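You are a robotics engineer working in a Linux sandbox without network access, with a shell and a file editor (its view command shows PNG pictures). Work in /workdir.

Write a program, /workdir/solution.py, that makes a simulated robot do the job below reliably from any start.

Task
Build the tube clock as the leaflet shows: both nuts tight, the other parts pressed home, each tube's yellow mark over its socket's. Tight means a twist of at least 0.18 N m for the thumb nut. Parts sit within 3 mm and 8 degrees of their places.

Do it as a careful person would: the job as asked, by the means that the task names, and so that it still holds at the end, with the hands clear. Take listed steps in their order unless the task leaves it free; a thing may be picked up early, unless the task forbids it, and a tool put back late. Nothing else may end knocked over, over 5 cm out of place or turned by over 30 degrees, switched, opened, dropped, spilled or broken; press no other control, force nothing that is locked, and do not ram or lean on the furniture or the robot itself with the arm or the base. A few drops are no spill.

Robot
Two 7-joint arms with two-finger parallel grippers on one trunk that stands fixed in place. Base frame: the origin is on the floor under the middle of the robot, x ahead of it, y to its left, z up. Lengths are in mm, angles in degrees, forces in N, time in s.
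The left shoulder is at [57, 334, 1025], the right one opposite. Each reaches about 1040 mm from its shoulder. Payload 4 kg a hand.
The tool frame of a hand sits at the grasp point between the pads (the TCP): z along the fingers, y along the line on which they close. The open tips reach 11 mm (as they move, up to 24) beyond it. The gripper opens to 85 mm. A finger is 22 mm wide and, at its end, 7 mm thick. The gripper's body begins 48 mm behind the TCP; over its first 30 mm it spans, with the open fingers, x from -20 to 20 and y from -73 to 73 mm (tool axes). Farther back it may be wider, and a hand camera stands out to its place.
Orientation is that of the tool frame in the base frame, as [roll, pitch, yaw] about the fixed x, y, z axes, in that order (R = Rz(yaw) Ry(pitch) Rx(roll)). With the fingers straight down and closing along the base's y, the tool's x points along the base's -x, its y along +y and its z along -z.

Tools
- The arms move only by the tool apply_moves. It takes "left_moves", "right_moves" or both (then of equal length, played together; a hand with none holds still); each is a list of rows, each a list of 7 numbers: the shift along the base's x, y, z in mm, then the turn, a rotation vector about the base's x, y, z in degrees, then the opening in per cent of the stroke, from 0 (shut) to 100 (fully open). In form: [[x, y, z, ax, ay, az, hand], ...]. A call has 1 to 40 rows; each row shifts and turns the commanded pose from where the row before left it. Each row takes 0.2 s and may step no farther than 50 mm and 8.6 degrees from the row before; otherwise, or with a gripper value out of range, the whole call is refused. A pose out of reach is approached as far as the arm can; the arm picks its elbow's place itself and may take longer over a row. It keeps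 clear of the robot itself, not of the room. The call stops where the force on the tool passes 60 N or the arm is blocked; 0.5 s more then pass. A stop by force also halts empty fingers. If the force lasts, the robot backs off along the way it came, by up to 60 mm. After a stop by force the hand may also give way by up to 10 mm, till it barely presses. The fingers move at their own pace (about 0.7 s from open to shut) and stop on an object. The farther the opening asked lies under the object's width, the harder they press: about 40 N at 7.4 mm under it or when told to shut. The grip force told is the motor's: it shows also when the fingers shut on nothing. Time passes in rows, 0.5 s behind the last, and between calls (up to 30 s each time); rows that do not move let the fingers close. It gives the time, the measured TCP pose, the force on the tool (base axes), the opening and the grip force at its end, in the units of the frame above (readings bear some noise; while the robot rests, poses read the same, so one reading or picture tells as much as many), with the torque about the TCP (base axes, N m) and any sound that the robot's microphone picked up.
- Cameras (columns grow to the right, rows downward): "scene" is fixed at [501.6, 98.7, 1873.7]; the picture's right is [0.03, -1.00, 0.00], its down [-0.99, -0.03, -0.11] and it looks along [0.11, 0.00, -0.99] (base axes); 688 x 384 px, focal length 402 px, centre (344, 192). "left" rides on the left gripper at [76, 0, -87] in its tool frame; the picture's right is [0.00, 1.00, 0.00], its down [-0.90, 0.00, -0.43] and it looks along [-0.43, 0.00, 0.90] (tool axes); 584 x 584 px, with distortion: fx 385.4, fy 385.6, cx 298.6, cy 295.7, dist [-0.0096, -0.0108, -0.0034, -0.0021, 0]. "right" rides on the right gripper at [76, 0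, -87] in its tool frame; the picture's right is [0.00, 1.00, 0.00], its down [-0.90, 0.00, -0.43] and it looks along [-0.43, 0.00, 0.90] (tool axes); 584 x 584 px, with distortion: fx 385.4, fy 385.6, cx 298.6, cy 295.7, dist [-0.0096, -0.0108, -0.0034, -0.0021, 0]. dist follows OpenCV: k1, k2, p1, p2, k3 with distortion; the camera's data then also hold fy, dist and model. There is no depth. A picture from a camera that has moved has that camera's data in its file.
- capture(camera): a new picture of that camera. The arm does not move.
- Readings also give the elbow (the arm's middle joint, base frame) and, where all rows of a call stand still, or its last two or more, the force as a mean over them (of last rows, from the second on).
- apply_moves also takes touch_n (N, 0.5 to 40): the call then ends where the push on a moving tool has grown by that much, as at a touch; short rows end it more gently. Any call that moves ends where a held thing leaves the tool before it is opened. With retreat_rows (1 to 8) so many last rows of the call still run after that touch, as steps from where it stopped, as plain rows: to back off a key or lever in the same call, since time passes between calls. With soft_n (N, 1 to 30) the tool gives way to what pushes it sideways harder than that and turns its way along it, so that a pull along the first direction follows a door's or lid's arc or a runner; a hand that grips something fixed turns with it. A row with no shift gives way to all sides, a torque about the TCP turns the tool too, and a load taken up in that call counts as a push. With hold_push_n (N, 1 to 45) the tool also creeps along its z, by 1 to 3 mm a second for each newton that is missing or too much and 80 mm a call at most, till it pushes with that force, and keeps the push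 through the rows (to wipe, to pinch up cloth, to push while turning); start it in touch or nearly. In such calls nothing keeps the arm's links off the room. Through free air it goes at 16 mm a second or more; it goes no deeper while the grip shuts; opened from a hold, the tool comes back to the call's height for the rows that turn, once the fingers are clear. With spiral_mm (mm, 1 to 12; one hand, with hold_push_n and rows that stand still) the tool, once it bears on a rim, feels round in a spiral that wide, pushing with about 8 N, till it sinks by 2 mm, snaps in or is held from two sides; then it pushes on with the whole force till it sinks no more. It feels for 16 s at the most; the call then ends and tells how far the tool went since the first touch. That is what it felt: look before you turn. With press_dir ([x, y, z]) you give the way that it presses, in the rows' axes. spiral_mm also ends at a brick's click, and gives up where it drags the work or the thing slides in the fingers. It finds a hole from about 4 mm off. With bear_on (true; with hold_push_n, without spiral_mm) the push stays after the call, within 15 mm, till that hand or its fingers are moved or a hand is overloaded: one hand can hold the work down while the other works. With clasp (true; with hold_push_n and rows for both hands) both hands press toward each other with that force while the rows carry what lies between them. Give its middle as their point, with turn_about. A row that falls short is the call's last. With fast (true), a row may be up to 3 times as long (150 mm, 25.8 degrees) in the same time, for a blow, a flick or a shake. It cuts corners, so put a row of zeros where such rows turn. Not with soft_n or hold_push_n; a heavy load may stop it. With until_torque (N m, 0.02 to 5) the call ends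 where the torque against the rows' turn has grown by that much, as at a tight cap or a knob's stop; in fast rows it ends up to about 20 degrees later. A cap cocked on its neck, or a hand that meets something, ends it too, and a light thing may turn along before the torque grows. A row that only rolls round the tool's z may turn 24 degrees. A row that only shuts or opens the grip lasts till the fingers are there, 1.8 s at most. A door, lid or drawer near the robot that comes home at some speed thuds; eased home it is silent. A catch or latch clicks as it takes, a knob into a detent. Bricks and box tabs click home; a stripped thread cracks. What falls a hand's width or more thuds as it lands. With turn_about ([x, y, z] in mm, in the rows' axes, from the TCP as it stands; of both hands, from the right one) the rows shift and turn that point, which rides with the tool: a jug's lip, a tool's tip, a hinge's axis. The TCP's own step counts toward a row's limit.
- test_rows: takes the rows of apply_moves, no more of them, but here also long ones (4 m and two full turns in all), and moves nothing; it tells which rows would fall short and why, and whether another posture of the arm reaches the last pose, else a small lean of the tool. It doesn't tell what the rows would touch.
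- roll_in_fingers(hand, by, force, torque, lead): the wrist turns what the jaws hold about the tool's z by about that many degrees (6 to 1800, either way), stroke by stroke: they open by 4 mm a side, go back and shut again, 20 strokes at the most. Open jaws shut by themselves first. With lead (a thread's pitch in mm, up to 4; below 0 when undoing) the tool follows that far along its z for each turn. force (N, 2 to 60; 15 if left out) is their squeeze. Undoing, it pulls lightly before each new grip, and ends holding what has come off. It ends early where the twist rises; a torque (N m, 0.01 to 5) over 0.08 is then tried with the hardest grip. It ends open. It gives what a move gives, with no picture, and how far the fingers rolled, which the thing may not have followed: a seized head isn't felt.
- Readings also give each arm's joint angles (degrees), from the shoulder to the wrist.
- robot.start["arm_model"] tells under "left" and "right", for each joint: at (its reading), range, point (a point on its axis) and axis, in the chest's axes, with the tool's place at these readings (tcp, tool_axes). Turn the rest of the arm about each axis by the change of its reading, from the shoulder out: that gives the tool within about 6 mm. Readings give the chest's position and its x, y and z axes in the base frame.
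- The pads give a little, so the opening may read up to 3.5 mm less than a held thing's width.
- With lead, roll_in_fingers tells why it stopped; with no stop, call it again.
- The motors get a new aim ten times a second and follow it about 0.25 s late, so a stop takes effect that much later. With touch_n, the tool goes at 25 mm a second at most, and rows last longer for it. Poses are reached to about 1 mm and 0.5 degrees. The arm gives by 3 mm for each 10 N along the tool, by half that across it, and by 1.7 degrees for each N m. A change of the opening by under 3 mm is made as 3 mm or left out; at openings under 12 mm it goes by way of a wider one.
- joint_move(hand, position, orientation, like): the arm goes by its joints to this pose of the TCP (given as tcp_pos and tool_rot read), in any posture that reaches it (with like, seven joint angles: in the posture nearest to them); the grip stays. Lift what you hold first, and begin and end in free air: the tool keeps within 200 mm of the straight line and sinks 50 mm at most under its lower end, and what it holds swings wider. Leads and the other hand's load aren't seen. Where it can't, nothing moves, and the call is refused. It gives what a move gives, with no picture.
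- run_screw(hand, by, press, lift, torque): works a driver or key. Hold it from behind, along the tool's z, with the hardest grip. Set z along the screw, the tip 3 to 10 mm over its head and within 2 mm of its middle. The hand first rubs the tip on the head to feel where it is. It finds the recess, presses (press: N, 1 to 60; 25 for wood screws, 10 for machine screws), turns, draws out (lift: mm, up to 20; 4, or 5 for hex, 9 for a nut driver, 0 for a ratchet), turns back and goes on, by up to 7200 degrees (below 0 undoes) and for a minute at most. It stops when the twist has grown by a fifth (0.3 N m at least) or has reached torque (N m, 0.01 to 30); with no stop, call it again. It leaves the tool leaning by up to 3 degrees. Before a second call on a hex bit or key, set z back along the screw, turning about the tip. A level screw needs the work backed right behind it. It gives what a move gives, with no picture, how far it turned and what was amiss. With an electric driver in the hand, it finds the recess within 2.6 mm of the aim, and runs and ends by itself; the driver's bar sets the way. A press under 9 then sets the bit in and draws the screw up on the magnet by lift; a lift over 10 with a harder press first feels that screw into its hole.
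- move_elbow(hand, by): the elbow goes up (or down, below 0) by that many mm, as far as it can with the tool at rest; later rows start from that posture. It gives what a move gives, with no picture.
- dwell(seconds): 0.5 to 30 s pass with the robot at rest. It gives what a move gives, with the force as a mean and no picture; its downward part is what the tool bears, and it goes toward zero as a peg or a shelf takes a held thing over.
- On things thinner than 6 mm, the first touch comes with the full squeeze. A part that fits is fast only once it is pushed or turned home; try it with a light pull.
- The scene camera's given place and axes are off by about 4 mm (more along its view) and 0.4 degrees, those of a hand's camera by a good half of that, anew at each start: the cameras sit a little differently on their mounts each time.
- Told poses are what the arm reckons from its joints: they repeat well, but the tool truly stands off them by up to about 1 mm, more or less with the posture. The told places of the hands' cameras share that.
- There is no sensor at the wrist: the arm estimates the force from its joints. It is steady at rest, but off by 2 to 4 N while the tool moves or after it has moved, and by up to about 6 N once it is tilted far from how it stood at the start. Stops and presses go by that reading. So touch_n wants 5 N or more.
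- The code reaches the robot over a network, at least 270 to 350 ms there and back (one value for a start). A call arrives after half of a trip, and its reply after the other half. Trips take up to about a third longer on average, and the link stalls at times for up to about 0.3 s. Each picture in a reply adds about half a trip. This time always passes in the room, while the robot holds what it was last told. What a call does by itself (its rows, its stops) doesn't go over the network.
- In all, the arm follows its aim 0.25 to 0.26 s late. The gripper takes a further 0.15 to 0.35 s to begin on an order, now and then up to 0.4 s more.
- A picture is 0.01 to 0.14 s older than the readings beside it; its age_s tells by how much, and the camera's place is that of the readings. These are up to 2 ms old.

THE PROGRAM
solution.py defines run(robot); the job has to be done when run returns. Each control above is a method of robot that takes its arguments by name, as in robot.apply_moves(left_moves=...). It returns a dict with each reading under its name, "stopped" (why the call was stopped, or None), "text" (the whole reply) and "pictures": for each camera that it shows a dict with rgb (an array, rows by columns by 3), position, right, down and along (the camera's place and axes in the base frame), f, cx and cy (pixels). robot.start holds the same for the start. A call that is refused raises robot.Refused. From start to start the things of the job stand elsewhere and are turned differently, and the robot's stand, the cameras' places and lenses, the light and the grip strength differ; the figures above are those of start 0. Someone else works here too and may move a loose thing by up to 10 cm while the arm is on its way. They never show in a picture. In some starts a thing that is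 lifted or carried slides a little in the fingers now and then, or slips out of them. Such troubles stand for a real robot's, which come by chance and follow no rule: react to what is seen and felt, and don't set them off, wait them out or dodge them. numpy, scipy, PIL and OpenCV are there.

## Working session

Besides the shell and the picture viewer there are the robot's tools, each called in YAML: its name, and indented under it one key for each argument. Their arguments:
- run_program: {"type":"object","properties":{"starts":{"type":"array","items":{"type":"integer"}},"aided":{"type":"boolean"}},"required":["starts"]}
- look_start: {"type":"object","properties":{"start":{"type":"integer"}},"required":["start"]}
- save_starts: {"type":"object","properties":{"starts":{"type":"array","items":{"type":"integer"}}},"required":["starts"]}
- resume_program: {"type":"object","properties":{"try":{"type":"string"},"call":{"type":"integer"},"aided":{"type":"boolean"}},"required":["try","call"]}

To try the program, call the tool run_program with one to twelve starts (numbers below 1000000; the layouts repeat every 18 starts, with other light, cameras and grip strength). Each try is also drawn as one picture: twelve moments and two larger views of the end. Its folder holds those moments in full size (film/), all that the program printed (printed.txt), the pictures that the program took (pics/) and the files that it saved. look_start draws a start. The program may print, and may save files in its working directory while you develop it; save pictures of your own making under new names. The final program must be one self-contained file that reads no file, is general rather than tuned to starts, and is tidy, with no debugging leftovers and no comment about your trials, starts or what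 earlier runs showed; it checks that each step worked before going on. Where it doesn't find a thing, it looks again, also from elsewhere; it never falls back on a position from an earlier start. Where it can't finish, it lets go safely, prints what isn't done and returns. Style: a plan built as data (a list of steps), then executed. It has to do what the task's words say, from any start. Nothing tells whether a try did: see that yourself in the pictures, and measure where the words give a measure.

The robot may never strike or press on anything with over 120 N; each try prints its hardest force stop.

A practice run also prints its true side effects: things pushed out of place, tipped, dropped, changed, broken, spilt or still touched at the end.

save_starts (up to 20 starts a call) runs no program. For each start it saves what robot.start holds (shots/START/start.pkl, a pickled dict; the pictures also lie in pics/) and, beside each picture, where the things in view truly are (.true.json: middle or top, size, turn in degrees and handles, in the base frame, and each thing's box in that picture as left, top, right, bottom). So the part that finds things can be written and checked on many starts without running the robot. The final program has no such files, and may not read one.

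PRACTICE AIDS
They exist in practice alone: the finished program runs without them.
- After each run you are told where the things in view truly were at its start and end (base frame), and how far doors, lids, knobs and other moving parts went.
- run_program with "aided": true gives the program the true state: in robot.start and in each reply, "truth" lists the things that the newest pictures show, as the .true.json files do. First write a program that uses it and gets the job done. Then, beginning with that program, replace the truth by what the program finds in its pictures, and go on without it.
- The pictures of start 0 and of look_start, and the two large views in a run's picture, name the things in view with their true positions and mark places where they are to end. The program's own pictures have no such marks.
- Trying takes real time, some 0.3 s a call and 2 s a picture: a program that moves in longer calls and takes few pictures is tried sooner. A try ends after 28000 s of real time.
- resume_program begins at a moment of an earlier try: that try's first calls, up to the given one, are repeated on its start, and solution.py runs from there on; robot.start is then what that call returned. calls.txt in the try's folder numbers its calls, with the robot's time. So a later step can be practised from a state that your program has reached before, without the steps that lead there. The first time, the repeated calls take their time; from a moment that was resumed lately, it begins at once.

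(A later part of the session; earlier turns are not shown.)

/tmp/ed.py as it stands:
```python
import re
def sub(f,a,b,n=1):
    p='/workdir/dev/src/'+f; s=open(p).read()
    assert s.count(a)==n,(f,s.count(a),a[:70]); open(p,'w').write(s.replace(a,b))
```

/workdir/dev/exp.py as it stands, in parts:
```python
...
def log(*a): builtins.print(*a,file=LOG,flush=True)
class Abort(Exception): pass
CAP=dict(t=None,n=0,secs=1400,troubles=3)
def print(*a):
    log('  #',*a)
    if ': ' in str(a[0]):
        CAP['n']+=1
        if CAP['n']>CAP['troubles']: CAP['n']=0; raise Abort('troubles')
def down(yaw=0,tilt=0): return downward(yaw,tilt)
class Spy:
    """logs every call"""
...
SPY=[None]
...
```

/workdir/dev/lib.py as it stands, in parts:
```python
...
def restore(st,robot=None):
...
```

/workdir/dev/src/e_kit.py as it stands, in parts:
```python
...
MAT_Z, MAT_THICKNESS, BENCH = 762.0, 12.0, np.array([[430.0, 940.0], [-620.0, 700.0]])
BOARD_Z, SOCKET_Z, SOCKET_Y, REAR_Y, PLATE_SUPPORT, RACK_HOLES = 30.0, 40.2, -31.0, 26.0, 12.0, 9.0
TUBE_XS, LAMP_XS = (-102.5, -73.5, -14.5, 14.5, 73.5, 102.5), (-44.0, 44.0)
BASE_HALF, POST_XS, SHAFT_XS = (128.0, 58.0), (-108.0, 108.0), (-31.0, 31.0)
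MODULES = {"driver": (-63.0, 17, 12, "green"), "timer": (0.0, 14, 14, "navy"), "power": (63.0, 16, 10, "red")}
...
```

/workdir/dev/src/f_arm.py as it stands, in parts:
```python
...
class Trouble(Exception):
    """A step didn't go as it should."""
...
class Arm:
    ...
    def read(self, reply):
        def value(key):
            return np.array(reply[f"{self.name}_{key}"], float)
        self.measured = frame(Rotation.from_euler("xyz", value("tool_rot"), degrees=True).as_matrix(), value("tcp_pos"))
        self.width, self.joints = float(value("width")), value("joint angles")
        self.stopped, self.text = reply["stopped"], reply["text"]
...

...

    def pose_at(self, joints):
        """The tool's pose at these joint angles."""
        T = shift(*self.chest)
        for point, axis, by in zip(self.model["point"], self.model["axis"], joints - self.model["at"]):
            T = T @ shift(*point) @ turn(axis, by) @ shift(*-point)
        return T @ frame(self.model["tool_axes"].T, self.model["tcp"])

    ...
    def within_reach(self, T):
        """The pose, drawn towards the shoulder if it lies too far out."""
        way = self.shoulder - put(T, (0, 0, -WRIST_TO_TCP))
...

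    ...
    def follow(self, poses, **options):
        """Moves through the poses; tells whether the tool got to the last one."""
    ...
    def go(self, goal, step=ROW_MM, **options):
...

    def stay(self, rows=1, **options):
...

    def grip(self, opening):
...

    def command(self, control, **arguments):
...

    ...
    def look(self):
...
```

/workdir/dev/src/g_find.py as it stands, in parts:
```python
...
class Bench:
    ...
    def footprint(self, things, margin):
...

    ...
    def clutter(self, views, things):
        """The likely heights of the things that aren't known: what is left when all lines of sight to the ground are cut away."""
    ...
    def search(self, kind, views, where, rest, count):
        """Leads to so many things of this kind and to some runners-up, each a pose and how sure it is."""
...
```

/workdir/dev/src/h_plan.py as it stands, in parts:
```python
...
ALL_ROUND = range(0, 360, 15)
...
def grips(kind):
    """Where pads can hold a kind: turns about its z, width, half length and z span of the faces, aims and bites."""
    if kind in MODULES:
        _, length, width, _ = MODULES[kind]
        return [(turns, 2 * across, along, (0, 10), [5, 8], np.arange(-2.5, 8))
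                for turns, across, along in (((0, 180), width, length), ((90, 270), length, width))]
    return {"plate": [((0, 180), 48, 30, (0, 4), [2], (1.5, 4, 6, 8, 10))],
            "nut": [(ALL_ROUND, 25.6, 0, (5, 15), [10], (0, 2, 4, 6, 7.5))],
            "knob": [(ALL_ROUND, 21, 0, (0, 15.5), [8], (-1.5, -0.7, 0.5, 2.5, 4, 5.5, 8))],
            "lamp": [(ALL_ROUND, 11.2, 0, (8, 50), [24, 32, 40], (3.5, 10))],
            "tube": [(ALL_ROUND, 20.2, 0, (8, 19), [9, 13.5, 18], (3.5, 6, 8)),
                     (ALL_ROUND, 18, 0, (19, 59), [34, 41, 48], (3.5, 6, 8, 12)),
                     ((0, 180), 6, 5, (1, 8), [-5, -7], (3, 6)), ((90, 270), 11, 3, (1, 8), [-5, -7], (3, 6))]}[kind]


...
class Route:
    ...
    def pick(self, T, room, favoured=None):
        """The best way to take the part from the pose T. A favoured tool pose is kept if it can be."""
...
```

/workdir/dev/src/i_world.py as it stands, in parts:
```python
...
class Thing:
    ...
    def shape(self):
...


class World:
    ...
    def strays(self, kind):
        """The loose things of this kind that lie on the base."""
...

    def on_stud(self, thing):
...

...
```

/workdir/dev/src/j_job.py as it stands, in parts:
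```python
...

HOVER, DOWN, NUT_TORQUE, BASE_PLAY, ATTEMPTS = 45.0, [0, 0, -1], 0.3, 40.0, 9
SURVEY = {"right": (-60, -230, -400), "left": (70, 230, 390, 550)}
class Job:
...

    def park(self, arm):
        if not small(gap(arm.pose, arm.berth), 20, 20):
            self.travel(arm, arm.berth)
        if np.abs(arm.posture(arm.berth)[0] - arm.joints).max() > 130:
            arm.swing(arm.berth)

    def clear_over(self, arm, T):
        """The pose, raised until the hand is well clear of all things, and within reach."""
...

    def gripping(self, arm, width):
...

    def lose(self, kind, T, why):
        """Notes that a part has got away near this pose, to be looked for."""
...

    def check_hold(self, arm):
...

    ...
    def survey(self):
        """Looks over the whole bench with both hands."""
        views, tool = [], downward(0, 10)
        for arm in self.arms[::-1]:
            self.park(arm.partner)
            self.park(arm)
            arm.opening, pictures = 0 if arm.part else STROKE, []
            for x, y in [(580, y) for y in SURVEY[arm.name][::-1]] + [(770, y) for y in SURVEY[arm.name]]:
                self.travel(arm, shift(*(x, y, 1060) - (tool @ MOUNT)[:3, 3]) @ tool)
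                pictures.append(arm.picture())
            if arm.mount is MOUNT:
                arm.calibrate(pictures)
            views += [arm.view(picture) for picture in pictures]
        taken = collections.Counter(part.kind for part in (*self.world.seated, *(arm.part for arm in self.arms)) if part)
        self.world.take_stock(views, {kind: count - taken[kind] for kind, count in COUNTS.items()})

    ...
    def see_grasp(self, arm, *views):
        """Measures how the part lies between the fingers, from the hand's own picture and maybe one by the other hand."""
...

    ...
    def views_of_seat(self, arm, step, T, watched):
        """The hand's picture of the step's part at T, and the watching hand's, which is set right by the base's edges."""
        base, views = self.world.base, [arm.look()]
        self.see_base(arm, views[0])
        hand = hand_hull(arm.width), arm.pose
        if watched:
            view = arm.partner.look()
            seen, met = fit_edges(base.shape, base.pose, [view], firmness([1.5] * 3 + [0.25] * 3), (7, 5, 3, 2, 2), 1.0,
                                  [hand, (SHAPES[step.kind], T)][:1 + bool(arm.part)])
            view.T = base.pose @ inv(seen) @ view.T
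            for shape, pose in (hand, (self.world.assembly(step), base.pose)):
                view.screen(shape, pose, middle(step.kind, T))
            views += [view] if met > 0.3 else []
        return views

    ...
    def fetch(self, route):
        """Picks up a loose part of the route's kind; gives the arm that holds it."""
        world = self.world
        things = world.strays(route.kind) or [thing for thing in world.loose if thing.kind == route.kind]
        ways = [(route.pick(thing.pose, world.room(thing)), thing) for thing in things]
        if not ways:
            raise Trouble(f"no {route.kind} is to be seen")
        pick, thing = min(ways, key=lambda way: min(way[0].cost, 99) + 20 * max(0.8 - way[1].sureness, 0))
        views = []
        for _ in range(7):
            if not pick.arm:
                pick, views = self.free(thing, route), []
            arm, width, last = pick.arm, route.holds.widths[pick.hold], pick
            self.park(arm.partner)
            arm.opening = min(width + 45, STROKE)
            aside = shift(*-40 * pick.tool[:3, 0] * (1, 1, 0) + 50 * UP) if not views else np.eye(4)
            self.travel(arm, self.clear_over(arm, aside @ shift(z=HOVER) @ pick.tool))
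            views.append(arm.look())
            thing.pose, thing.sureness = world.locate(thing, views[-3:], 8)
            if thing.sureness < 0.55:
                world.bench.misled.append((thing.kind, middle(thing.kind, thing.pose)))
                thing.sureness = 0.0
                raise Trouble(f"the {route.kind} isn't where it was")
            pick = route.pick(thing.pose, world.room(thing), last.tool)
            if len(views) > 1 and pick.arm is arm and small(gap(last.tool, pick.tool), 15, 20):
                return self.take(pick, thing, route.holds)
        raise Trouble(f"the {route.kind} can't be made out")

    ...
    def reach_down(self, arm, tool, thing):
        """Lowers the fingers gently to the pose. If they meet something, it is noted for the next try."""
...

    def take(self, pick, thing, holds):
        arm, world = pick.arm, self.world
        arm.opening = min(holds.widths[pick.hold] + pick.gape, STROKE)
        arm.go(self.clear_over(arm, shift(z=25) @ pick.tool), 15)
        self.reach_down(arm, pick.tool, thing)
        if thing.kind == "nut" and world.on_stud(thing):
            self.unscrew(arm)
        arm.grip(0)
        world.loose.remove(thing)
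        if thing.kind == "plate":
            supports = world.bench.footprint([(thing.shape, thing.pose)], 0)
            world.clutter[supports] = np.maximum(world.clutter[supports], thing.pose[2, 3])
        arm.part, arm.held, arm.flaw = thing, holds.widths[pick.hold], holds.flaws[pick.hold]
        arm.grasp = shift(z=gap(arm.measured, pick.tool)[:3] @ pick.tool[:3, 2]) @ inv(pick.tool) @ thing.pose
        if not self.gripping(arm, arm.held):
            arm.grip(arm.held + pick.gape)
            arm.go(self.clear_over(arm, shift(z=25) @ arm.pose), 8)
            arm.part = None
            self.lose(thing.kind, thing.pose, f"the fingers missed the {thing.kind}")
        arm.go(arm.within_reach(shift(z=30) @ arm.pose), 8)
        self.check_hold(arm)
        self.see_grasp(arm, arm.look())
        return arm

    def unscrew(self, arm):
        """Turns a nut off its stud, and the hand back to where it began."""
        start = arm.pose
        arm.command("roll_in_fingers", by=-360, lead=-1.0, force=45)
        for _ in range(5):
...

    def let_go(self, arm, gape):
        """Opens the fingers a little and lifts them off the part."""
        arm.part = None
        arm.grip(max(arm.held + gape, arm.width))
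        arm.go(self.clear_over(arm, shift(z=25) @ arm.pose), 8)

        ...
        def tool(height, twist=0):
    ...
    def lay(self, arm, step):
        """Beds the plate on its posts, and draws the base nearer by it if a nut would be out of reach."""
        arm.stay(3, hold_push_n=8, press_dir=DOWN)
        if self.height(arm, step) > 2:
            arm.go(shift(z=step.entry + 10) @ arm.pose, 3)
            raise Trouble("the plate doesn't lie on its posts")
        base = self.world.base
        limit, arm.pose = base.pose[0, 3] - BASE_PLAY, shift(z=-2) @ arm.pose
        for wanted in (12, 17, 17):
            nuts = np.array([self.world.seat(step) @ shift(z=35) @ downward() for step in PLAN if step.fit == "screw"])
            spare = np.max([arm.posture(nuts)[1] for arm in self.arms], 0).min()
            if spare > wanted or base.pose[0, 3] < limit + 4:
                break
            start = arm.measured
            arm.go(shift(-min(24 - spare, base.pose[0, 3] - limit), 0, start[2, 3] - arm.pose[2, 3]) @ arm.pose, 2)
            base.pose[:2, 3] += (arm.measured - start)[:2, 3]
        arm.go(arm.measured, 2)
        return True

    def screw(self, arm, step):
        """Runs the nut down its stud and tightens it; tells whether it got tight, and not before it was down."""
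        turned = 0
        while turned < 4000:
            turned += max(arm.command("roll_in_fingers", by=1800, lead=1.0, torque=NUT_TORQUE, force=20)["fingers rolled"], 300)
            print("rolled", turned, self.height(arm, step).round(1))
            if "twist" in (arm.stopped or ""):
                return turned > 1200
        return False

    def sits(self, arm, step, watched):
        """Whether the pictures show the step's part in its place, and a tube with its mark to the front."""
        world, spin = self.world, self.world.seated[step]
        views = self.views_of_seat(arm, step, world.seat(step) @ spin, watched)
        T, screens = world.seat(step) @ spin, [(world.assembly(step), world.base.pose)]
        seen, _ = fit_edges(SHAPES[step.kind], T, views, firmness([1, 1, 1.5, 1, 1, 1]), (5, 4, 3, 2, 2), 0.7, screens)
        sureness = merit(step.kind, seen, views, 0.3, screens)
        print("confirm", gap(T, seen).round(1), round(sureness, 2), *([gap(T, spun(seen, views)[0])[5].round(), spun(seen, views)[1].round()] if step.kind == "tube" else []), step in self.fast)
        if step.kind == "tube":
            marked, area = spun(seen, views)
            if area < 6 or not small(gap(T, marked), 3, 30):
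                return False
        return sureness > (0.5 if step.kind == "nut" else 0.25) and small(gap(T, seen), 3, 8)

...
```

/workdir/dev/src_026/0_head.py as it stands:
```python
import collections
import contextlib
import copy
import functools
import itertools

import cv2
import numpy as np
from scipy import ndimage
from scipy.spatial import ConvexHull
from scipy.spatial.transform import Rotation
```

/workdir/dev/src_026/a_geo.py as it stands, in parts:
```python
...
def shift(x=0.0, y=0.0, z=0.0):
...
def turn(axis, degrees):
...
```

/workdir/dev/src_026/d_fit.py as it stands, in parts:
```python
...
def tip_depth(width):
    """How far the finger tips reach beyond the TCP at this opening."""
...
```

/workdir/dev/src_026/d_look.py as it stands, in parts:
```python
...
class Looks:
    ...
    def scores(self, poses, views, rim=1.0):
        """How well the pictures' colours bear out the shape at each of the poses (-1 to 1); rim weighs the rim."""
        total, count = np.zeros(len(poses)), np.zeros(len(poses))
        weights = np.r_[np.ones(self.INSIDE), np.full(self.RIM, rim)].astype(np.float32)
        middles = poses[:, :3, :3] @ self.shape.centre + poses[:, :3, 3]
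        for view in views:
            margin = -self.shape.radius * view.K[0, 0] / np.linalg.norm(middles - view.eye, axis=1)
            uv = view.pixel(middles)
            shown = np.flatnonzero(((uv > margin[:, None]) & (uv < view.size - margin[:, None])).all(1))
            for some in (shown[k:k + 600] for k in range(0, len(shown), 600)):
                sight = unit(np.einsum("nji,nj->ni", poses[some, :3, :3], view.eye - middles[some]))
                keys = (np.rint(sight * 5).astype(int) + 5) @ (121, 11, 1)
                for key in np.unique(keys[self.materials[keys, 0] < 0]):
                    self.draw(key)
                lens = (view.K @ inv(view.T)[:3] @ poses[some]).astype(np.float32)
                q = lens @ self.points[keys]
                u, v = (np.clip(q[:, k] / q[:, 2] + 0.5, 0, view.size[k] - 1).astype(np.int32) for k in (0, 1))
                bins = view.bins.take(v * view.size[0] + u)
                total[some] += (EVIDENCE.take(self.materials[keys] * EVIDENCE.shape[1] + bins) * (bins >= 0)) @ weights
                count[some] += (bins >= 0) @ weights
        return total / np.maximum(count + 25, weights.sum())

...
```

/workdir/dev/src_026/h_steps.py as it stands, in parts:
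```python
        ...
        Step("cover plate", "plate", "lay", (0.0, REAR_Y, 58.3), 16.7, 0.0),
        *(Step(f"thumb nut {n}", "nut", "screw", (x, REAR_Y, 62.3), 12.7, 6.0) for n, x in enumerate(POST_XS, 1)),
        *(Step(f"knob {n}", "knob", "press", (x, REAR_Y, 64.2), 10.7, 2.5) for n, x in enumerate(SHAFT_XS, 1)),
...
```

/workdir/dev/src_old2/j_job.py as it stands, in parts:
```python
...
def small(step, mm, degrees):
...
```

View /workdir/runs/027_start10/film.png

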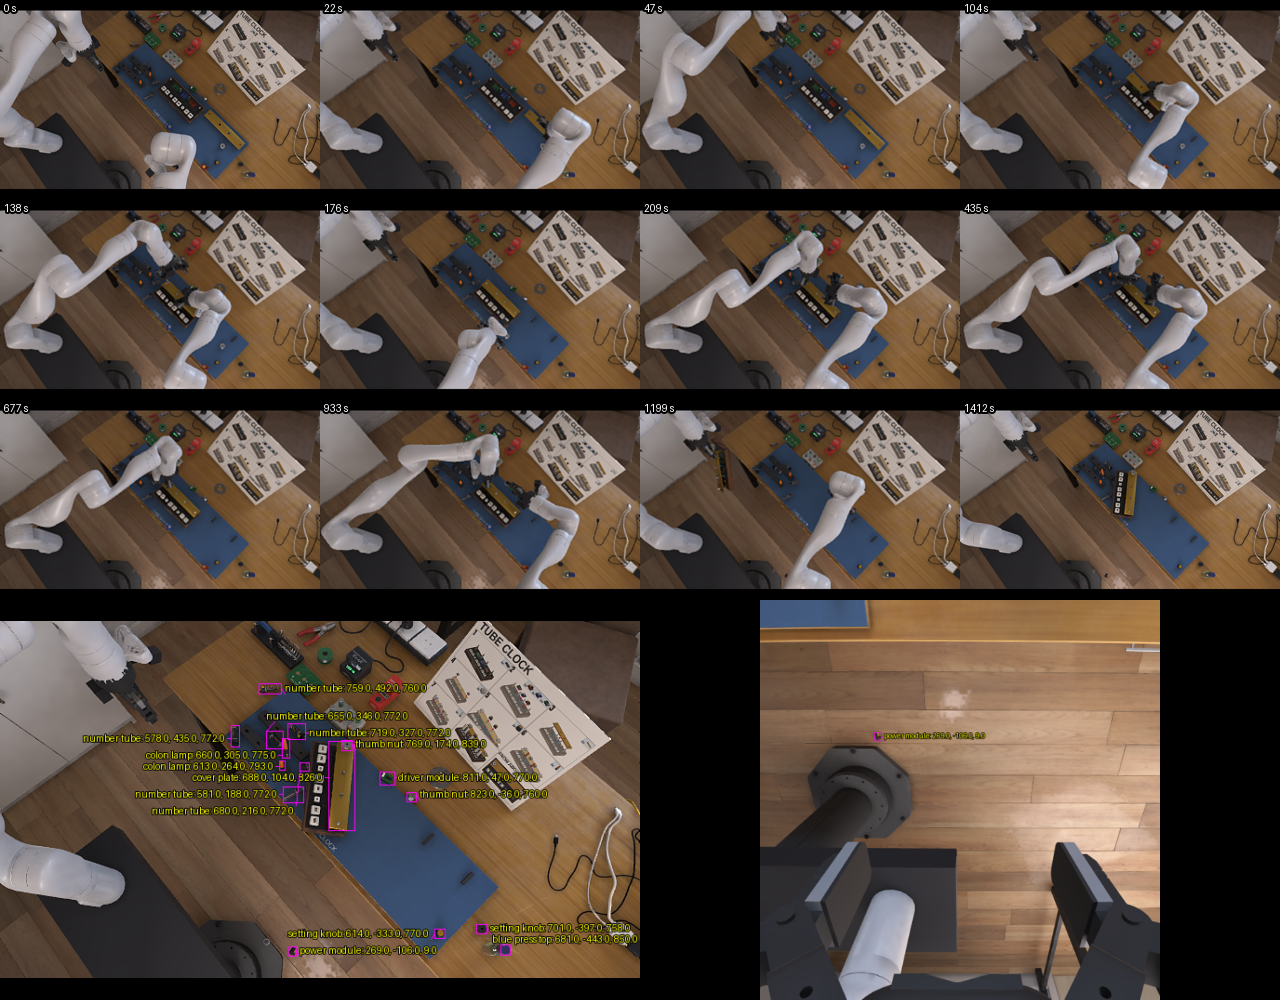

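```bash
cd /workdir && python3 -c "
import cv2,numpy as np
a=[cv2.imread('runs/027_start10/film/'+f) for f in ('07_435s.png','08_677s.png','09_933s.png')]
print(a[0].shape)
h,w=a[0].shape[:2]
c=[cv2.resize(i[int(.15*h):int(.75*h),int(.38*w):int(.78*w)],None,fx=2,fy=2,interpolation=cv2.INTER_CUBIC) for i in a]
cv2.imwrite('pics/a.png',np.hstack(c))"; grep -h -A3 "roll_ " runs/0{17,26,27}_start*/log.txt | grep -v "^--" | python3 -c "
import sys,re
rows=[];cur=None
for l in sys.stdin:
    if ' roll_ ' in l:
        cur=dict(n=int(l.split()[0]),J=re.search(r'J (\[.*?\])',l).group(1),t=int(l.split()[-1]),by=re.search(r'by=(\S+)',l).group(1),M=re.search(r'M (\[.*?\])',l).group(1),z=re.search(r'\[(.*?)\]',l).group(1));rows.append(cur)
    elif 'fingers rolled' in l: cur['r']=l.split()[-1]
    elif 'strokes' in l: cur['s']=l.split()[-1]
    elif 'stopped' in l: cur['stop']=l.strip()[11:45]
p=None
for r in rows:
    if r['by']=='1800' and 'jaws' not in r.get('stop',''):
        dt=r['t']-p['t'] if p and p['n']==r['n']-1 else ''
        print(('' if dt else '\n')+'%s/%s%s J7=%s J3=%s%s'%(r['r'][:-2],r['s'],dt and '/%ss'%dt,r['J'][1:-1].split(', ')[-1],r['J'][1:-1].split(', ')[0],' '+r['stop'][4:9].upper() if 'stop' in r else ''),end=' | ')
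    p=r
"
```

```text
(400, 640, 3)

1020/6 J7=166 J3=-39 | 890/6/74s J7=157 J3=-35 | 245/4/39s J7=14 J3=-3 TWIST | 
770/5 J7=-157 J3=21 | 900/6/73s J7=-157 J3=23 | 522/5/56s J7=-96 J3=13 TWIST | 
740/5 J7=162 J3=-40 | 900/6/74s J7=163 J3=-38 | 502/5/55s J7=111 J3=-26 TWIST | 
970/6 J7=-159 J3=34 | 900/6/73s J7=-158 J3=36 | 296/4/40s J7=-61 J3=11 TWIST | 
1020/6 J7=165 J3=-45 | 900/6/72s J7=165 J3=-43 | 382/7/61s J7=95 J3=-26 | 318/7/62s J7=71 J3=-19 | 29/2/14s J7=103 J3=-28 TWIST | 
1020/6 J7=159 J3=-31 | 720/5/60s J7=159 J3=-30 | 425/6/59s J7=19 J3=-4 TWIST | 
1020/6 J7=160 J3=-37 | 900/6/73s J7=161 J3=-34 | 245/4/39s J7=23 J3=-5 TWIST | 
840/6 J7=-164 J3=28 | 710/5/60s J7=-155 J3=24 | 641/6/68s J7=-28 J3=2 TWIST | 
740/5 J7=164 J3=-40 | 720/5/60s J7=166 J3=-37 | 890/6/74s J7=157 J3=-34 | 402/6/64s J7=58 J3=-13 TWIST | 
780/5 J7=-156 J3=22 | 900/6/73s J7=-156 J3=24 | 502/5/54s J7=-84 J3=11 TWIST | 
1020/6 J7=162 J3=-39 | 720/5/60s J7=164 J3=-37 | 450/5/52s J7=35 J3=-7 TWIST | 
1030/6 J7=-154 J3=18 | 720/5/61s J7=-154 J3=16 | 424/5/52s J7=16 J3=-4 TWIST | 
820/6 J7=160 J3=-31 | 720/5/60s J7=161 J3=-30 | 630/6/67s J7=42 J3=-8 TWIST | 
1030/6 J7=-160 J3=17 | 900/6/73s J7=-160 J3=17 | 244/4/39s J7=4 J3=-1 TWIST | 
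740/5 J7=160 J3=-40 | 720/5/59s J7=162 J3=-37 | 720/5/60s J7=163 J3=-36 | 2/2/21s J7=8 J3=-1 TWIST | 
1020/6 J7=-155 J3=12 | 900/6/72s J7=-154 J3=18 | 244/4/39s J7=-2 J3=-2 TWIST | 
920/6 J7=164 J3=-46 | 900/6/74s J7=165 J3=-45 | 361/5/50s J7=13 J3=-4 TWIST | 
860/6 J7=160 J3=-28 | 900/6/73s J7=161 J3=-28 | 399/5/52s J7=-11 J3=2 TWIST | 
750/5 J7=167 J3=-41 | 710/5/61s J7=159 J3=-36 | 720/5/61s J7=161 J3=-36 | 1/2/22s J7=5 J3=-1 TWIST | 
800/5 J7=-155 J3=24 | 720/5/62s J7=-155 J3=25 | 656/6/67s J7=-62 J3=8 TWIST | 
1000/6 J7=158 J3=-36 | 900/6/73s J7=159 J3=-36 | 296/4/40s J7=54 J3=-12 TWIST | 
1030/6 J7=-158 J3=18 | 900/6/74s J7=-159 J3=18 | 245/4/38s J7=0 J3=-1 TWIST | 
760/5 J7=168 J3=-38 | 710/5/62s J7=159 J3=-36 | 682/6/69s J7=95 J3=-21 TWIST | 
970/6 J7=-152 J3=22 | 910/6/74s J7=-161 J3=24 | 296/4/40s J7=-58 J3=7 TWIST | 
760/5 J7=161 J3=-40 | 720/5/61s J7=162 J3=-38 | 682/6/68s J7=103 J3=-24 TWIST | 
1030/6 J7=-158 J3=20 | 720/5/60s J7=-158 J3=20 | 424/5/53s J7=4 J3=-2 TWIST | 
1020/6 J7=164 J3=-42 | 900/6/73s J7=165 J3=-37 | 261/4/39s J7=34 J3=-8 TWIST | 
1020/6 J7=159 J3=-31 | 720/5/60s J7=159 J3=-31 | 656/9/89s J7=-49 J3=10 | 2/2/12s J7=-45 J3=9 TWIST | 
1020/6 J7=159 J3=-31 | 900/6/73s J7=159 J3=-30 | 420/6/62s J7=175 J3=-95 | 0/0/19s J7=-4 J3=-73 GRIP  | 
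850/6 J7=161 J3=-28 | 900/6/74s J7=161 J3=-26 | 424/6/60s J7=11 J3=0 TWIST | 
810/6 J7=160 J3=-27 | 900/6/73s J7=160 J3=-27 | 476/5/53s J7=48 J3=-7 TWIST | 
1010/6 J7=-152 J3=24 | 730/5/62s J7=-162 J3=27 | 424/5/55s J7=-8 J3=0 TWIST | 
1030/6 J7=168 J3=-38 | 890/6/72s J7=160 J3=-34 | 245/4/39s J7=23 J3=-6 TWIST | 
820/6 J7=163 J3=-29 | 890/6/74s J7=154 J3=-28 | 531/6/66s J7=38 J3=-6 | 190/3/37s J7=-116 J3=25 GRIP  | 
```

View /workdir/pics/a.png

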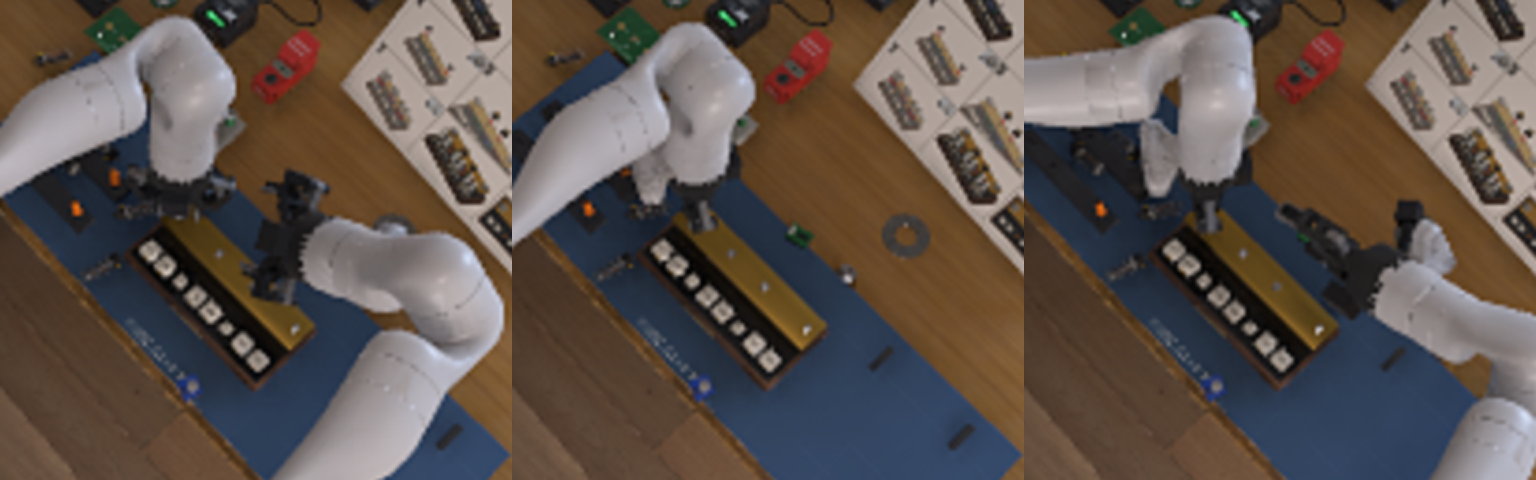

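```bash
cd /workdir && cat > /tmp/e4.py <<'E'
exec(open('/tmp/ed.py').read())
J='j_job.py'
s=open('/workdir/dev/src/'+J).read()
def block(a,b,new):
    global s
    i=s.index(a); j=s.index(b,i) if b else len(s); s=s[:i]+new+s[j:]
block('    def take(self','    def let_go(self','''    def take(self, pick, thing, holds):
        arm, world, stray = pick.arm, self.world, thing in self.world.strays(thing.kind)
        arm.opening = min(holds.widths[pick.hold] + pick.gape, STROKE)
        arm.go(self.clear_over(arm, shift(z=25) @ pick.tool), 15)
        self.reach_down(arm, pick.tool, thing)
        if thing.kind == "nut" and world.on_stud(thing):
            self.unscrew(arm)
        arm.grip(0)
        world.loose.remove(thing)
        if thing.kind == "plate":
            supports = world.bench.footprint([(thing.shape, thing.pose)], 0)
            world.clutter[supports] = np.maximum(world.clutter[supports], thing.pose[2, 3])
        arm.part, arm.held, arm.flaw = thing, holds.widths[pick.hold], holds.flaws[pick.hold]
        deeper = min(gap(arm.measured, pick.tool)[:3] @ pick.tool[:3, 2], 3)
        arm.grasp, start = shift(z=deeper) @ inv(pick.tool) @ thing.pose, arm.pose
        if not self.gripping(arm, arm.held):
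            self.let_go(arm, pick.gape)
            self.lose(thing.kind, thing.pose, f"the fingers missed the {thing.kind}")
        if not arm.go(arm.within_reach(shift(z=30) @ start), 8, **{"touch_n": 7} if stray else {}) and self.gripping(arm, arm.held):
            arm.go(start, 3)
            self.let_go(arm, pick.gape)
            world.loose.append(thing)
            raise Trouble(f"the {thing.kind} doesn't come away")
        self.check_hold(arm)
        self.see_grasp(arm, arm.look())
        return arm

''')
block('    def screw(self','    def sits(self','''    def roll(self, arm, **how):
        """Turns a nut on its stud for a while, with open fingers set well down round it; gives the degrees turned."""
        if arm.width > NUT_WIDTH + 4:
            level = MAT_Z + PLATE_TOP + 5 + tip_depth(NUT_WIDTH)
            arm.opening = arm.width
            arm.go(shift(z=level - arm.pose[2, 3]) @ arm.pose, 2, touch_n=10)
        turned = arm.command("roll_in_fingers", force=20, **how)["fingers rolled"]
        print("rolled", turned, (arm.pose[2, 3] - tip_depth(NUT_WIDTH) - MAT_Z - PLATE_TOP).round(1))
        return turned

    def unscrew(self, arm):
        """Turns a nut off its stud."""
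        self.park(arm.partner)
        arm.command("roll_in_fingers", by=-90, force=45)
        for _ in range(5):
            self.roll(arm, by=-1800, lead=-1.0)
            if arm.stopped:
                return

    def screw(self, arm, step):
        """Runs the nut down its stud, then tightens it; tells whether it got tight, and not before it was down."""
        self.park(arm.partner)
        turned = 0
        for _ in range(6):
            turned += self.roll(arm, by=1800, lead=1.0)
            if arm.stopped:
                break
        for _ in range(4 * (turned > 1200)):
            self.roll(arm, by=90, torque=NUT_TORQUE)
            if "torque asked for" in (arm.stopped or ""):
                return True
        return False

''')
s=s.replace('''        return sureness > (0.5 if step.kind == "nut" else 0.25) and small(gap(T, seen), 3, 8)''','''        return sureness > (0.1 if step in self.fast else 0.5 if step.kind == "nut" else 0.25) and small(gap(T, seen), 3, 8)''')
s=s.replace('''    def park(self, arm):
        if not small(gap(arm.pose, arm.berth), 20, 20):
''','''    def park(self, arm):
        if not arm.parked():
''')
s=s.replace('''        if watched:
            view = arm.partner.look()''','''        if watched and not arm.partner.parked():
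            view = arm.partner.look()''')
s=s.replace('''            start = arm.measured
            arm.go(shift(-min(24''','''            self.park(arm.partner)
            start = arm.measured
            arm.go(shift(-min(24''')
s=s.replace('''        arm.part = None
        arm.grip(max(arm.held + gape, arm.width))''','''        arm.part = None
        arm.grip(max(arm.held + gape, arm.width + 4))''')
open('/workdir/dev/src/'+J,'w').write(s)
sub('f_arm.py','''    def pose_at(self, joints):''','''    def parked(self):
        return small(gap(self.pose, self.berth), 20, 20)

    def pose_at(self, joints):''')
sub('e_kit.py','BASE_HALF, POST_XS, SHAFT_XS =','PLATE_TOP, NUT_WIDTH = 62.3, 25.6\nBASE_HALF, POST_XS, SHAFT_XS =')
sub('h_steps.py','(x, REAR_Y, 62.3)','(x, REAR_Y, PLATE_TOP)')
sub('h_plan.py','(ALL_ROUND, 25.6, 0,','(ALL_ROUND, NUT_WIDTH, 0,')
sub('d_look.py','u, v = (np.clip(q[:, k] / q[:, 2] + 0.5,','u, v = (np.clip(q[:, k] / np.maximum(q[:, 2], 1) + 0.5,')
E
python3 /tmp/e4.py; grep -n "^10[0-2]\b\|^ *10[0-2][ .:]" runs/027_start10/calls.txt | cut -c1-150
cat > solution.py <<'E'
exec(open('/workdir/dev/exp.py').read())
def run(robot):
    st=pickle.load(open('/workdir/runs/027_start10/s061.pk','rb')); SPY[0]=Spy(robot,101); job=restore(st,SPY[0])
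    for a in job.arms: a.read(robot.start); a.pose=a.measured; a.opening=STROKE
    arm=job.arms[0]; arm.opening=0; job.world.base.pose[:2,3]=(679.3,48.2)
    job.park(arm.partner)
    for _ in range(5):
        job.roll(arm,by=1800,lead=1.0)
        if arm.stopped: break
    def probe(step,n):
        arm.grip(0); out=[]; z0=arm.measured
        for k in range(n+1):
            if k: arm.follow([arm.pose@turn('z',step)]*1+[arm.pose@turn('z',step)]*2)
            else: arm.stay(2)
            out.append('%.1f:%.2f'%(gap(z0,arm.measured)[5],SPY[0].last['left_torque'][2]))
        log('  PROBE',*out); arm.grip(38)
    for tq in (0.2,0.25,0.3):
        job.roll(arm,by=90,torque=tq)
        probe(-1.5,14)
        job.roll(arm,by=180,lead=1.0)
    probe(2,24)
    probe(-1.5,14)
E
```

```text
100:100 215.6 s capture
101:101 220.4 s apply_moves
102:102 286.3 s roll_in_fingers
```

resume_program:
  try: "027_start10"
  call: 101
  aided: true

```text
start 10: the program ran to its end; ended at 659 s after 113 calls; force stops 0; side effects: none; picture: runs/028_start10/film.png
truly, at the start (base frame, mm): cover plate middle [767.0, -220.0, 776.0], turned -90.0 degrees; driver module middle [810.0, 47.0, 770.0], turned 104.0 degrees; timer module middle [563.0, -18.0, 769.0], turned 162.0 degrees; power module middle [558.0, -286.0, 773.0], turned -67.0 degrees; thumb nut middle [697.0, -273.0, 769.0], turned 64.0 degrees; setting knob middle [701.0, -397.0, 758.0], turned 11.0 degrees; colon lamp middle [612.0, 264.0, 793.0], turned -90.0 degrees; thumb nut middle [822.0, -35.0, 762.0], turned -72.0 degrees; setting knob middle [617.0, -310.0, 770.0], turned -31.0 degrees; colon lamp middle [682.0, 264.0, 793.0], turned -90.0 degrees; number tube middle [597.0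, 183.0, 772.0], turned -107.0 degrees; number tube middle [654.0, 346.0, 772.0], turned -15.0 degrees; number tube middle [578.0, 434.0, 772.0], turned 142.0 degrees; number tube middle [759.0, 492.0, 760.0], turned -118.0 degrees; number tube middle [711.0, 327.0, 772.0], turned 173.0 degrees; number tube middle [680.0, 216.0, 772.0], turned -111.0 degrees
truly, at the end (base frame, mm): cover plate middle [704.0, 48.0, 822.0], turned -90.0 degrees; driver module middle [810.0, 47.0, 770.0], turned 104.0 degrees; timer module middle [563.0, -18.0, 769.0], turned 162.0 degrees; power module middle [558.0, -286.0, 773.0], turned -67.0 degrees; setting knob middle [701.0, -397.0, 758.0], turned 11.0 degrees; colon lamp middle [612.0, 264.0, 793.0], turned -90.0 degrees; thumb nut middle [822.0, -36.0, 760.0], turned -72.0 degrees; setting knob middle [617.0, -310.0, 770.0], turned -31.0 degrees; colon lamp middle [682.0, 264.0, 793.0], turned -90.0 degrees; number tube middle [585.0, 185.0, 772.0], turned -111.0 degrees; number tube middle [655.0, 346.0, 772.0], turned -3.0 degrees; number tube middle [577.0, 434.0, 772.0], turned 142.0 degrees; number tube middle [759.0, 492.0, 760.0], turned -118.0 degrees; number tube middle [711.0, 327.0, 772.0], turned 173.0 degrees; number tube middle [680.0, 216.0, 772.0], turned -111.0 degrees; clock base middle [678.0, 48.0, 799.0], turned -90.0 degrees
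```

```bash
cd /workdir; cut -c1-230 runs/028_start10/log.txt | grep -v -E '^[0-9]+ apply l \[' | grep -v "# rolled"; grep -E '^[0-9]+ apply l \[' runs/028_start10/log.txt | head -8 | cut -c1-150
```

```text
102 apply r [420.1, -478.5, 1059.6] F [-0.5, 1.0, 0.9] w 85.2 0 J [15, 92, -3, 78, 26] t 225
103 roll_ l force=20 by=1800 lead=1.0 [705.4, 156.3, 855.8] F [1.1, 0.2, 0.0] M [-0.28, 0.03, -0.06] w 39.6 0 J [-30, 43, 26, 79, 159] t 291
    > fingers rolled: 1020.0
    > strokes: 6
104 apply l touch_n=10 [704.8, 157.2, 853.5] F [0.3, -0.5, -0.4] M [-0.23, -0.05, 0.05] w 39.6 0 J [-30, 44, 26, 78, 159] t 292
105 roll_ l force=20 by=1800 lead=1.0 [704.9, 156.5, 851.6] F [0.0, -0.8, 0.2] M [-0.09, -0.02, -0.06] w 38.4 0 J [-30, 42, 26, 80, 159] t 352
    > fingers rolled: 720.0
    > strokes: 5
106 apply l touch_n=10 [704.9, 156.4, 852.8] F [0.5, -0.5, 0.0] M [-0.14, -0.03, -0.09] w 38.4 0 J [-30, 42, 26, 80, 159] t 353
107 roll_ l force=20 by=1800 lead=1.0 [704.7, 156.7, 853.2] F [0.4, -0.8, -0.4] M [-0.07, 0.1, 0.0] w 38.9 0 J [10, 43, -10, 78, -47] t 413
    > fingers rolled: 439.0
    > strokes: 6
    > stopped: it turns too hard, or the strokes slip, at about 0.32 N m
108 apply l touch_n=10 [704.7, 156.7, 853.2] F [0.5, -0.8, -0.4] M [-0.07, 0.1, 0.0] w 38.9 0 J [10, 43, -10, 78, -47] t 414
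109 roll_ l force=20 by=90 torque=0.2 [704.8, 156.8, 853.3] F [0.0, 0.0, -0.9] M [-0.14, -0.18, 0.04] w 38.9 0 J [9, 43, -9, 78, -46] t 426
    > fingers rolled: 2.0
    > strokes: 2
    > stopped: the twist at the wrist rose to the torque asked for
  PROBE 0.0:0.06 1.6:-0.04 2.9:-0.01 4.3:0.03 5.8:-0.19 7.2:-0.19 8.5:-0.34 10.3:-0.20 11.7:-0.19 13.2:-0.12 14.6:-0.11 16.0:-0.12 17.8:-0.15 19.3:-0.09 20.9:-0.08
127 apply l touch_n=10 [704.9, 156.8, 853.3] F [0.0, 0.2, 0.4] M [-0.22, -0.14, -0.05] w 38.4 0 J [13, 43, -13, 79, -65] t 452
128 roll_ l force=20 by=180 lead=1.0 [704.6, 156.4, 853.1] F [-0.1, -1.5, -0.1] M [-0.06, -0.16, 0.06] w 38.9 0 J [-17, 42, 14, 78, 86] t 475
    > fingers rolled: 180.0
    > strokes: 4
129 apply l touch_n=10 [704.6, 156.4, 853.1] F [-0.1, -1.6, -0.1] M [-0.04, -0.14, 0.08] w 38.9 0 J [-17, 42, 14, 78, 86] t 476
130 roll_ l force=20 by=90 torque=0.25 [704.5, 156.2, 853.3] F [0.3, -0.6, -0.4] M [-0.03, -0.04, -0.06] w 38.4 0 J [-18, 43, 15, 78, 91] t 489
    > fingers rolled: 2.0
    > strokes: 2
    > stopped: the twist at the wrist rose to the torque asked for
  PROBE 0.0:-0.07 1.4:-0.18 2.9:-0.20 4.2:-0.23 6.0:-0.09 7.5:-0.17 8.8:-0.34 10.4:-0.36 11.9:-0.23 13.4:-0.08 15.0:0.03 16.6:-0.04 18.3:-0.09 19.4:-0.23 21.1:-0.16
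148 apply l touch_n=10 [704.5, 155.5, 853.4] F [-0.5, 0.0, 0.9] M [-0.25, -0.16, -0.12] w 38.4 0 J [-14, 44, 12, 77, 71] t 514
149 roll_ l force=20 by=180 lead=1.0 [704.4, 156.1, 853.6] F [0.0, -1.2, 0.4] M [0.12, -0.1, 0.01] w 38.9 0 J [-18, 43, 16, 78, 93] t 534
    > fingers rolled: 25.0
    > strokes: 3
    > stopped: it turns too hard, or the strokes slip, at about 0.34 N m
150 apply l touch_n=10 [704.5, 156.2, 852.7] F [0.1, -1.5, 0.7] M [0.2, -0.01, 0.05] w 38.9 0 J [-18, 44, 16, 77, 93] t 535
151 roll_ l force=20 by=90 torque=0.3 [704.3, 156.3, 852.5] F [0.9, -0.3, -0.8] M [-0.04, 0.11, -0.02] w 38.4 0 J [-23, 43, 20, 78, 119] t 548
    > fingers rolled: 22.0
    > strokes: 2
    > stopped: the twist at the wrist rose to the torque asked for
  PROBE 0.0:0.07 1.0:-0.13 2.6:-0.26 4.0:-0.19 5.4:-0.32 7.2:-0.15 8.7:-0.14 10.1:-0.12 11.6:-0.15 13.1:-0.13 14.7:-0.12 16.3:-0.11 17.9:-0.16 19.3:-0.12 20.8:-0.12
169 apply l touch_n=10 [704.2, 156.0, 852.5] F [-1.4, 0.0, 0.3] M [-0.07, -0.33, -0.09] w 38.4 0 J [-20, 44, 16, 77, 99] t 574
170 roll_ l force=20 by=180 lead=1.0 [704.0, 155.9, 852.7] F [2.0, -0.1, -1.6] M [-0.15, 0.25, 0.02] w 38.9 0 J [-23, 43, 20, 79, 120] t 594
    > fingers rolled: 24.0
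    > strokes: 3
    > stopped: it turns too hard, or the strokes slip, at about 0.33 N m
  PROBE 0.1:0.05 -1.6:0.16 -3.6:0.11 -5.7:0.16 -7.9:0.02 -9.7:0.16 -11.9:0.23 -13.8:0.08 -15.9:-0.01 -17.9:0.08 -19.9:0.14 -22.1:-0.05 -23.9:-0.09 -26.0:-0.08 -27.8:0.05 -29.6:0.09 -31.7:0.20 -33.8:0.04 -35.6:0.07 -37.6:0.10 -39.8
  PROBE -0.0:-0.14 1.4:-0.25 2.8:-0.20 4.2:-0.23 5.6:-0.20 7.2:-0.04 8.9:-0.19 10.4:-0.17 12.0:-0.23 13.3:-0.12 15.1:-0.14 16.4:-0.02 17.9:-0.09 19.3:-0.25 20.6:-0.27
110 apply l [704.9, 156.7, 853.3] F [0.0, 0.1, -1.0] w 25.7 23 J [9, 43, -9, 78, -46] t 427
111 apply l [704.9, 156.7, 853.3] F [-0.3, 0.0, -0.6] w 25.7 23 J [9, 43, -9, 78, -46] t 429
112 apply l [704.8, 156.7, 853.3] F [-0.1, 0.2, -0.1] w 25.7 22 J [9, 43, -10, 78, -47] t 430
113 apply l [704.9, 156.8, 853.3] F [0.1, 0.8, 0.4] w 25.2 23 J [10, 43, -10, 78, -48] t 432
114 apply l [704.8, 156.7, 853.3] F [-1.0, 0.9, -0.2] w 25.2 22 J [10, 43, -10, 78, -50] t 433
115 apply l [704.8, 156.8, 853.3] F [-1.0, 0.9, -0.4] w 25.2 22 J [10, 43, -10, 78, -51] t 434
116 apply l [705.0, 156.8, 853.3] F [0.0, 1.6, -0.3] w 25.2 23 J [10, 42, -10, 79, -53] t 436
117 apply l [705.0, 156.8, 853.3] F [-1.1, 0.9, 0.9] w 25.2 23 J [11, 42, -11, 79, -54] t 438
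```

```bash
cd /workdir && cat > /tmp/e5.py <<'E'
exec(open('/tmp/ed.py').read())
J='j_job.py'
sub(J,'''        for _ in range(6):
            turned += self.roll(arm, by=1800, lead=1.0)
            if arm.stopped:
                break
        for _ in range(4 * (turned > 1200)):
            self.roll(arm, by=90, torque=NUT_TORQUE)
            if "torque asked for" in (arm.stopped or ""):
                return True
        return False
''','''        for _ in range(7):
            turned += self.roll(arm, by=1800, lead=1.0, torque=NUT_TORQUE)
            if arm.stopped:
                slipped = re.search(r"at about ([\\d.]+) N m", arm.stopped)
                if "torque asked for" in arm.stopped or slipped and float(slipped[1]) > 0.8 * NUT_TORQUE:
                    return turned > 1200
                if not slipped:
                    break
        return False
''')
sub(J,'[0, 0, -1], 0.3, 40.0, 9','[0, 0, -1], 0.27, 40.0, 9')
sub('0_head.py','import itertools\n','import itertools\nimport re\n')
E
python3 /tmp/e5.py; cp dev/stub.py solution.py; sed -i 's/secs=1400/secs=2400/' dev/exp.py; cp -r dev/src dev/src_029; python3 -c "exec(open('/workdir/dev/lib.py').read())"; free -m | head -2
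```

```text
               total        used        free      shared  buff/cache   available
Mem:            3984         416        3517          13         292        3567
```

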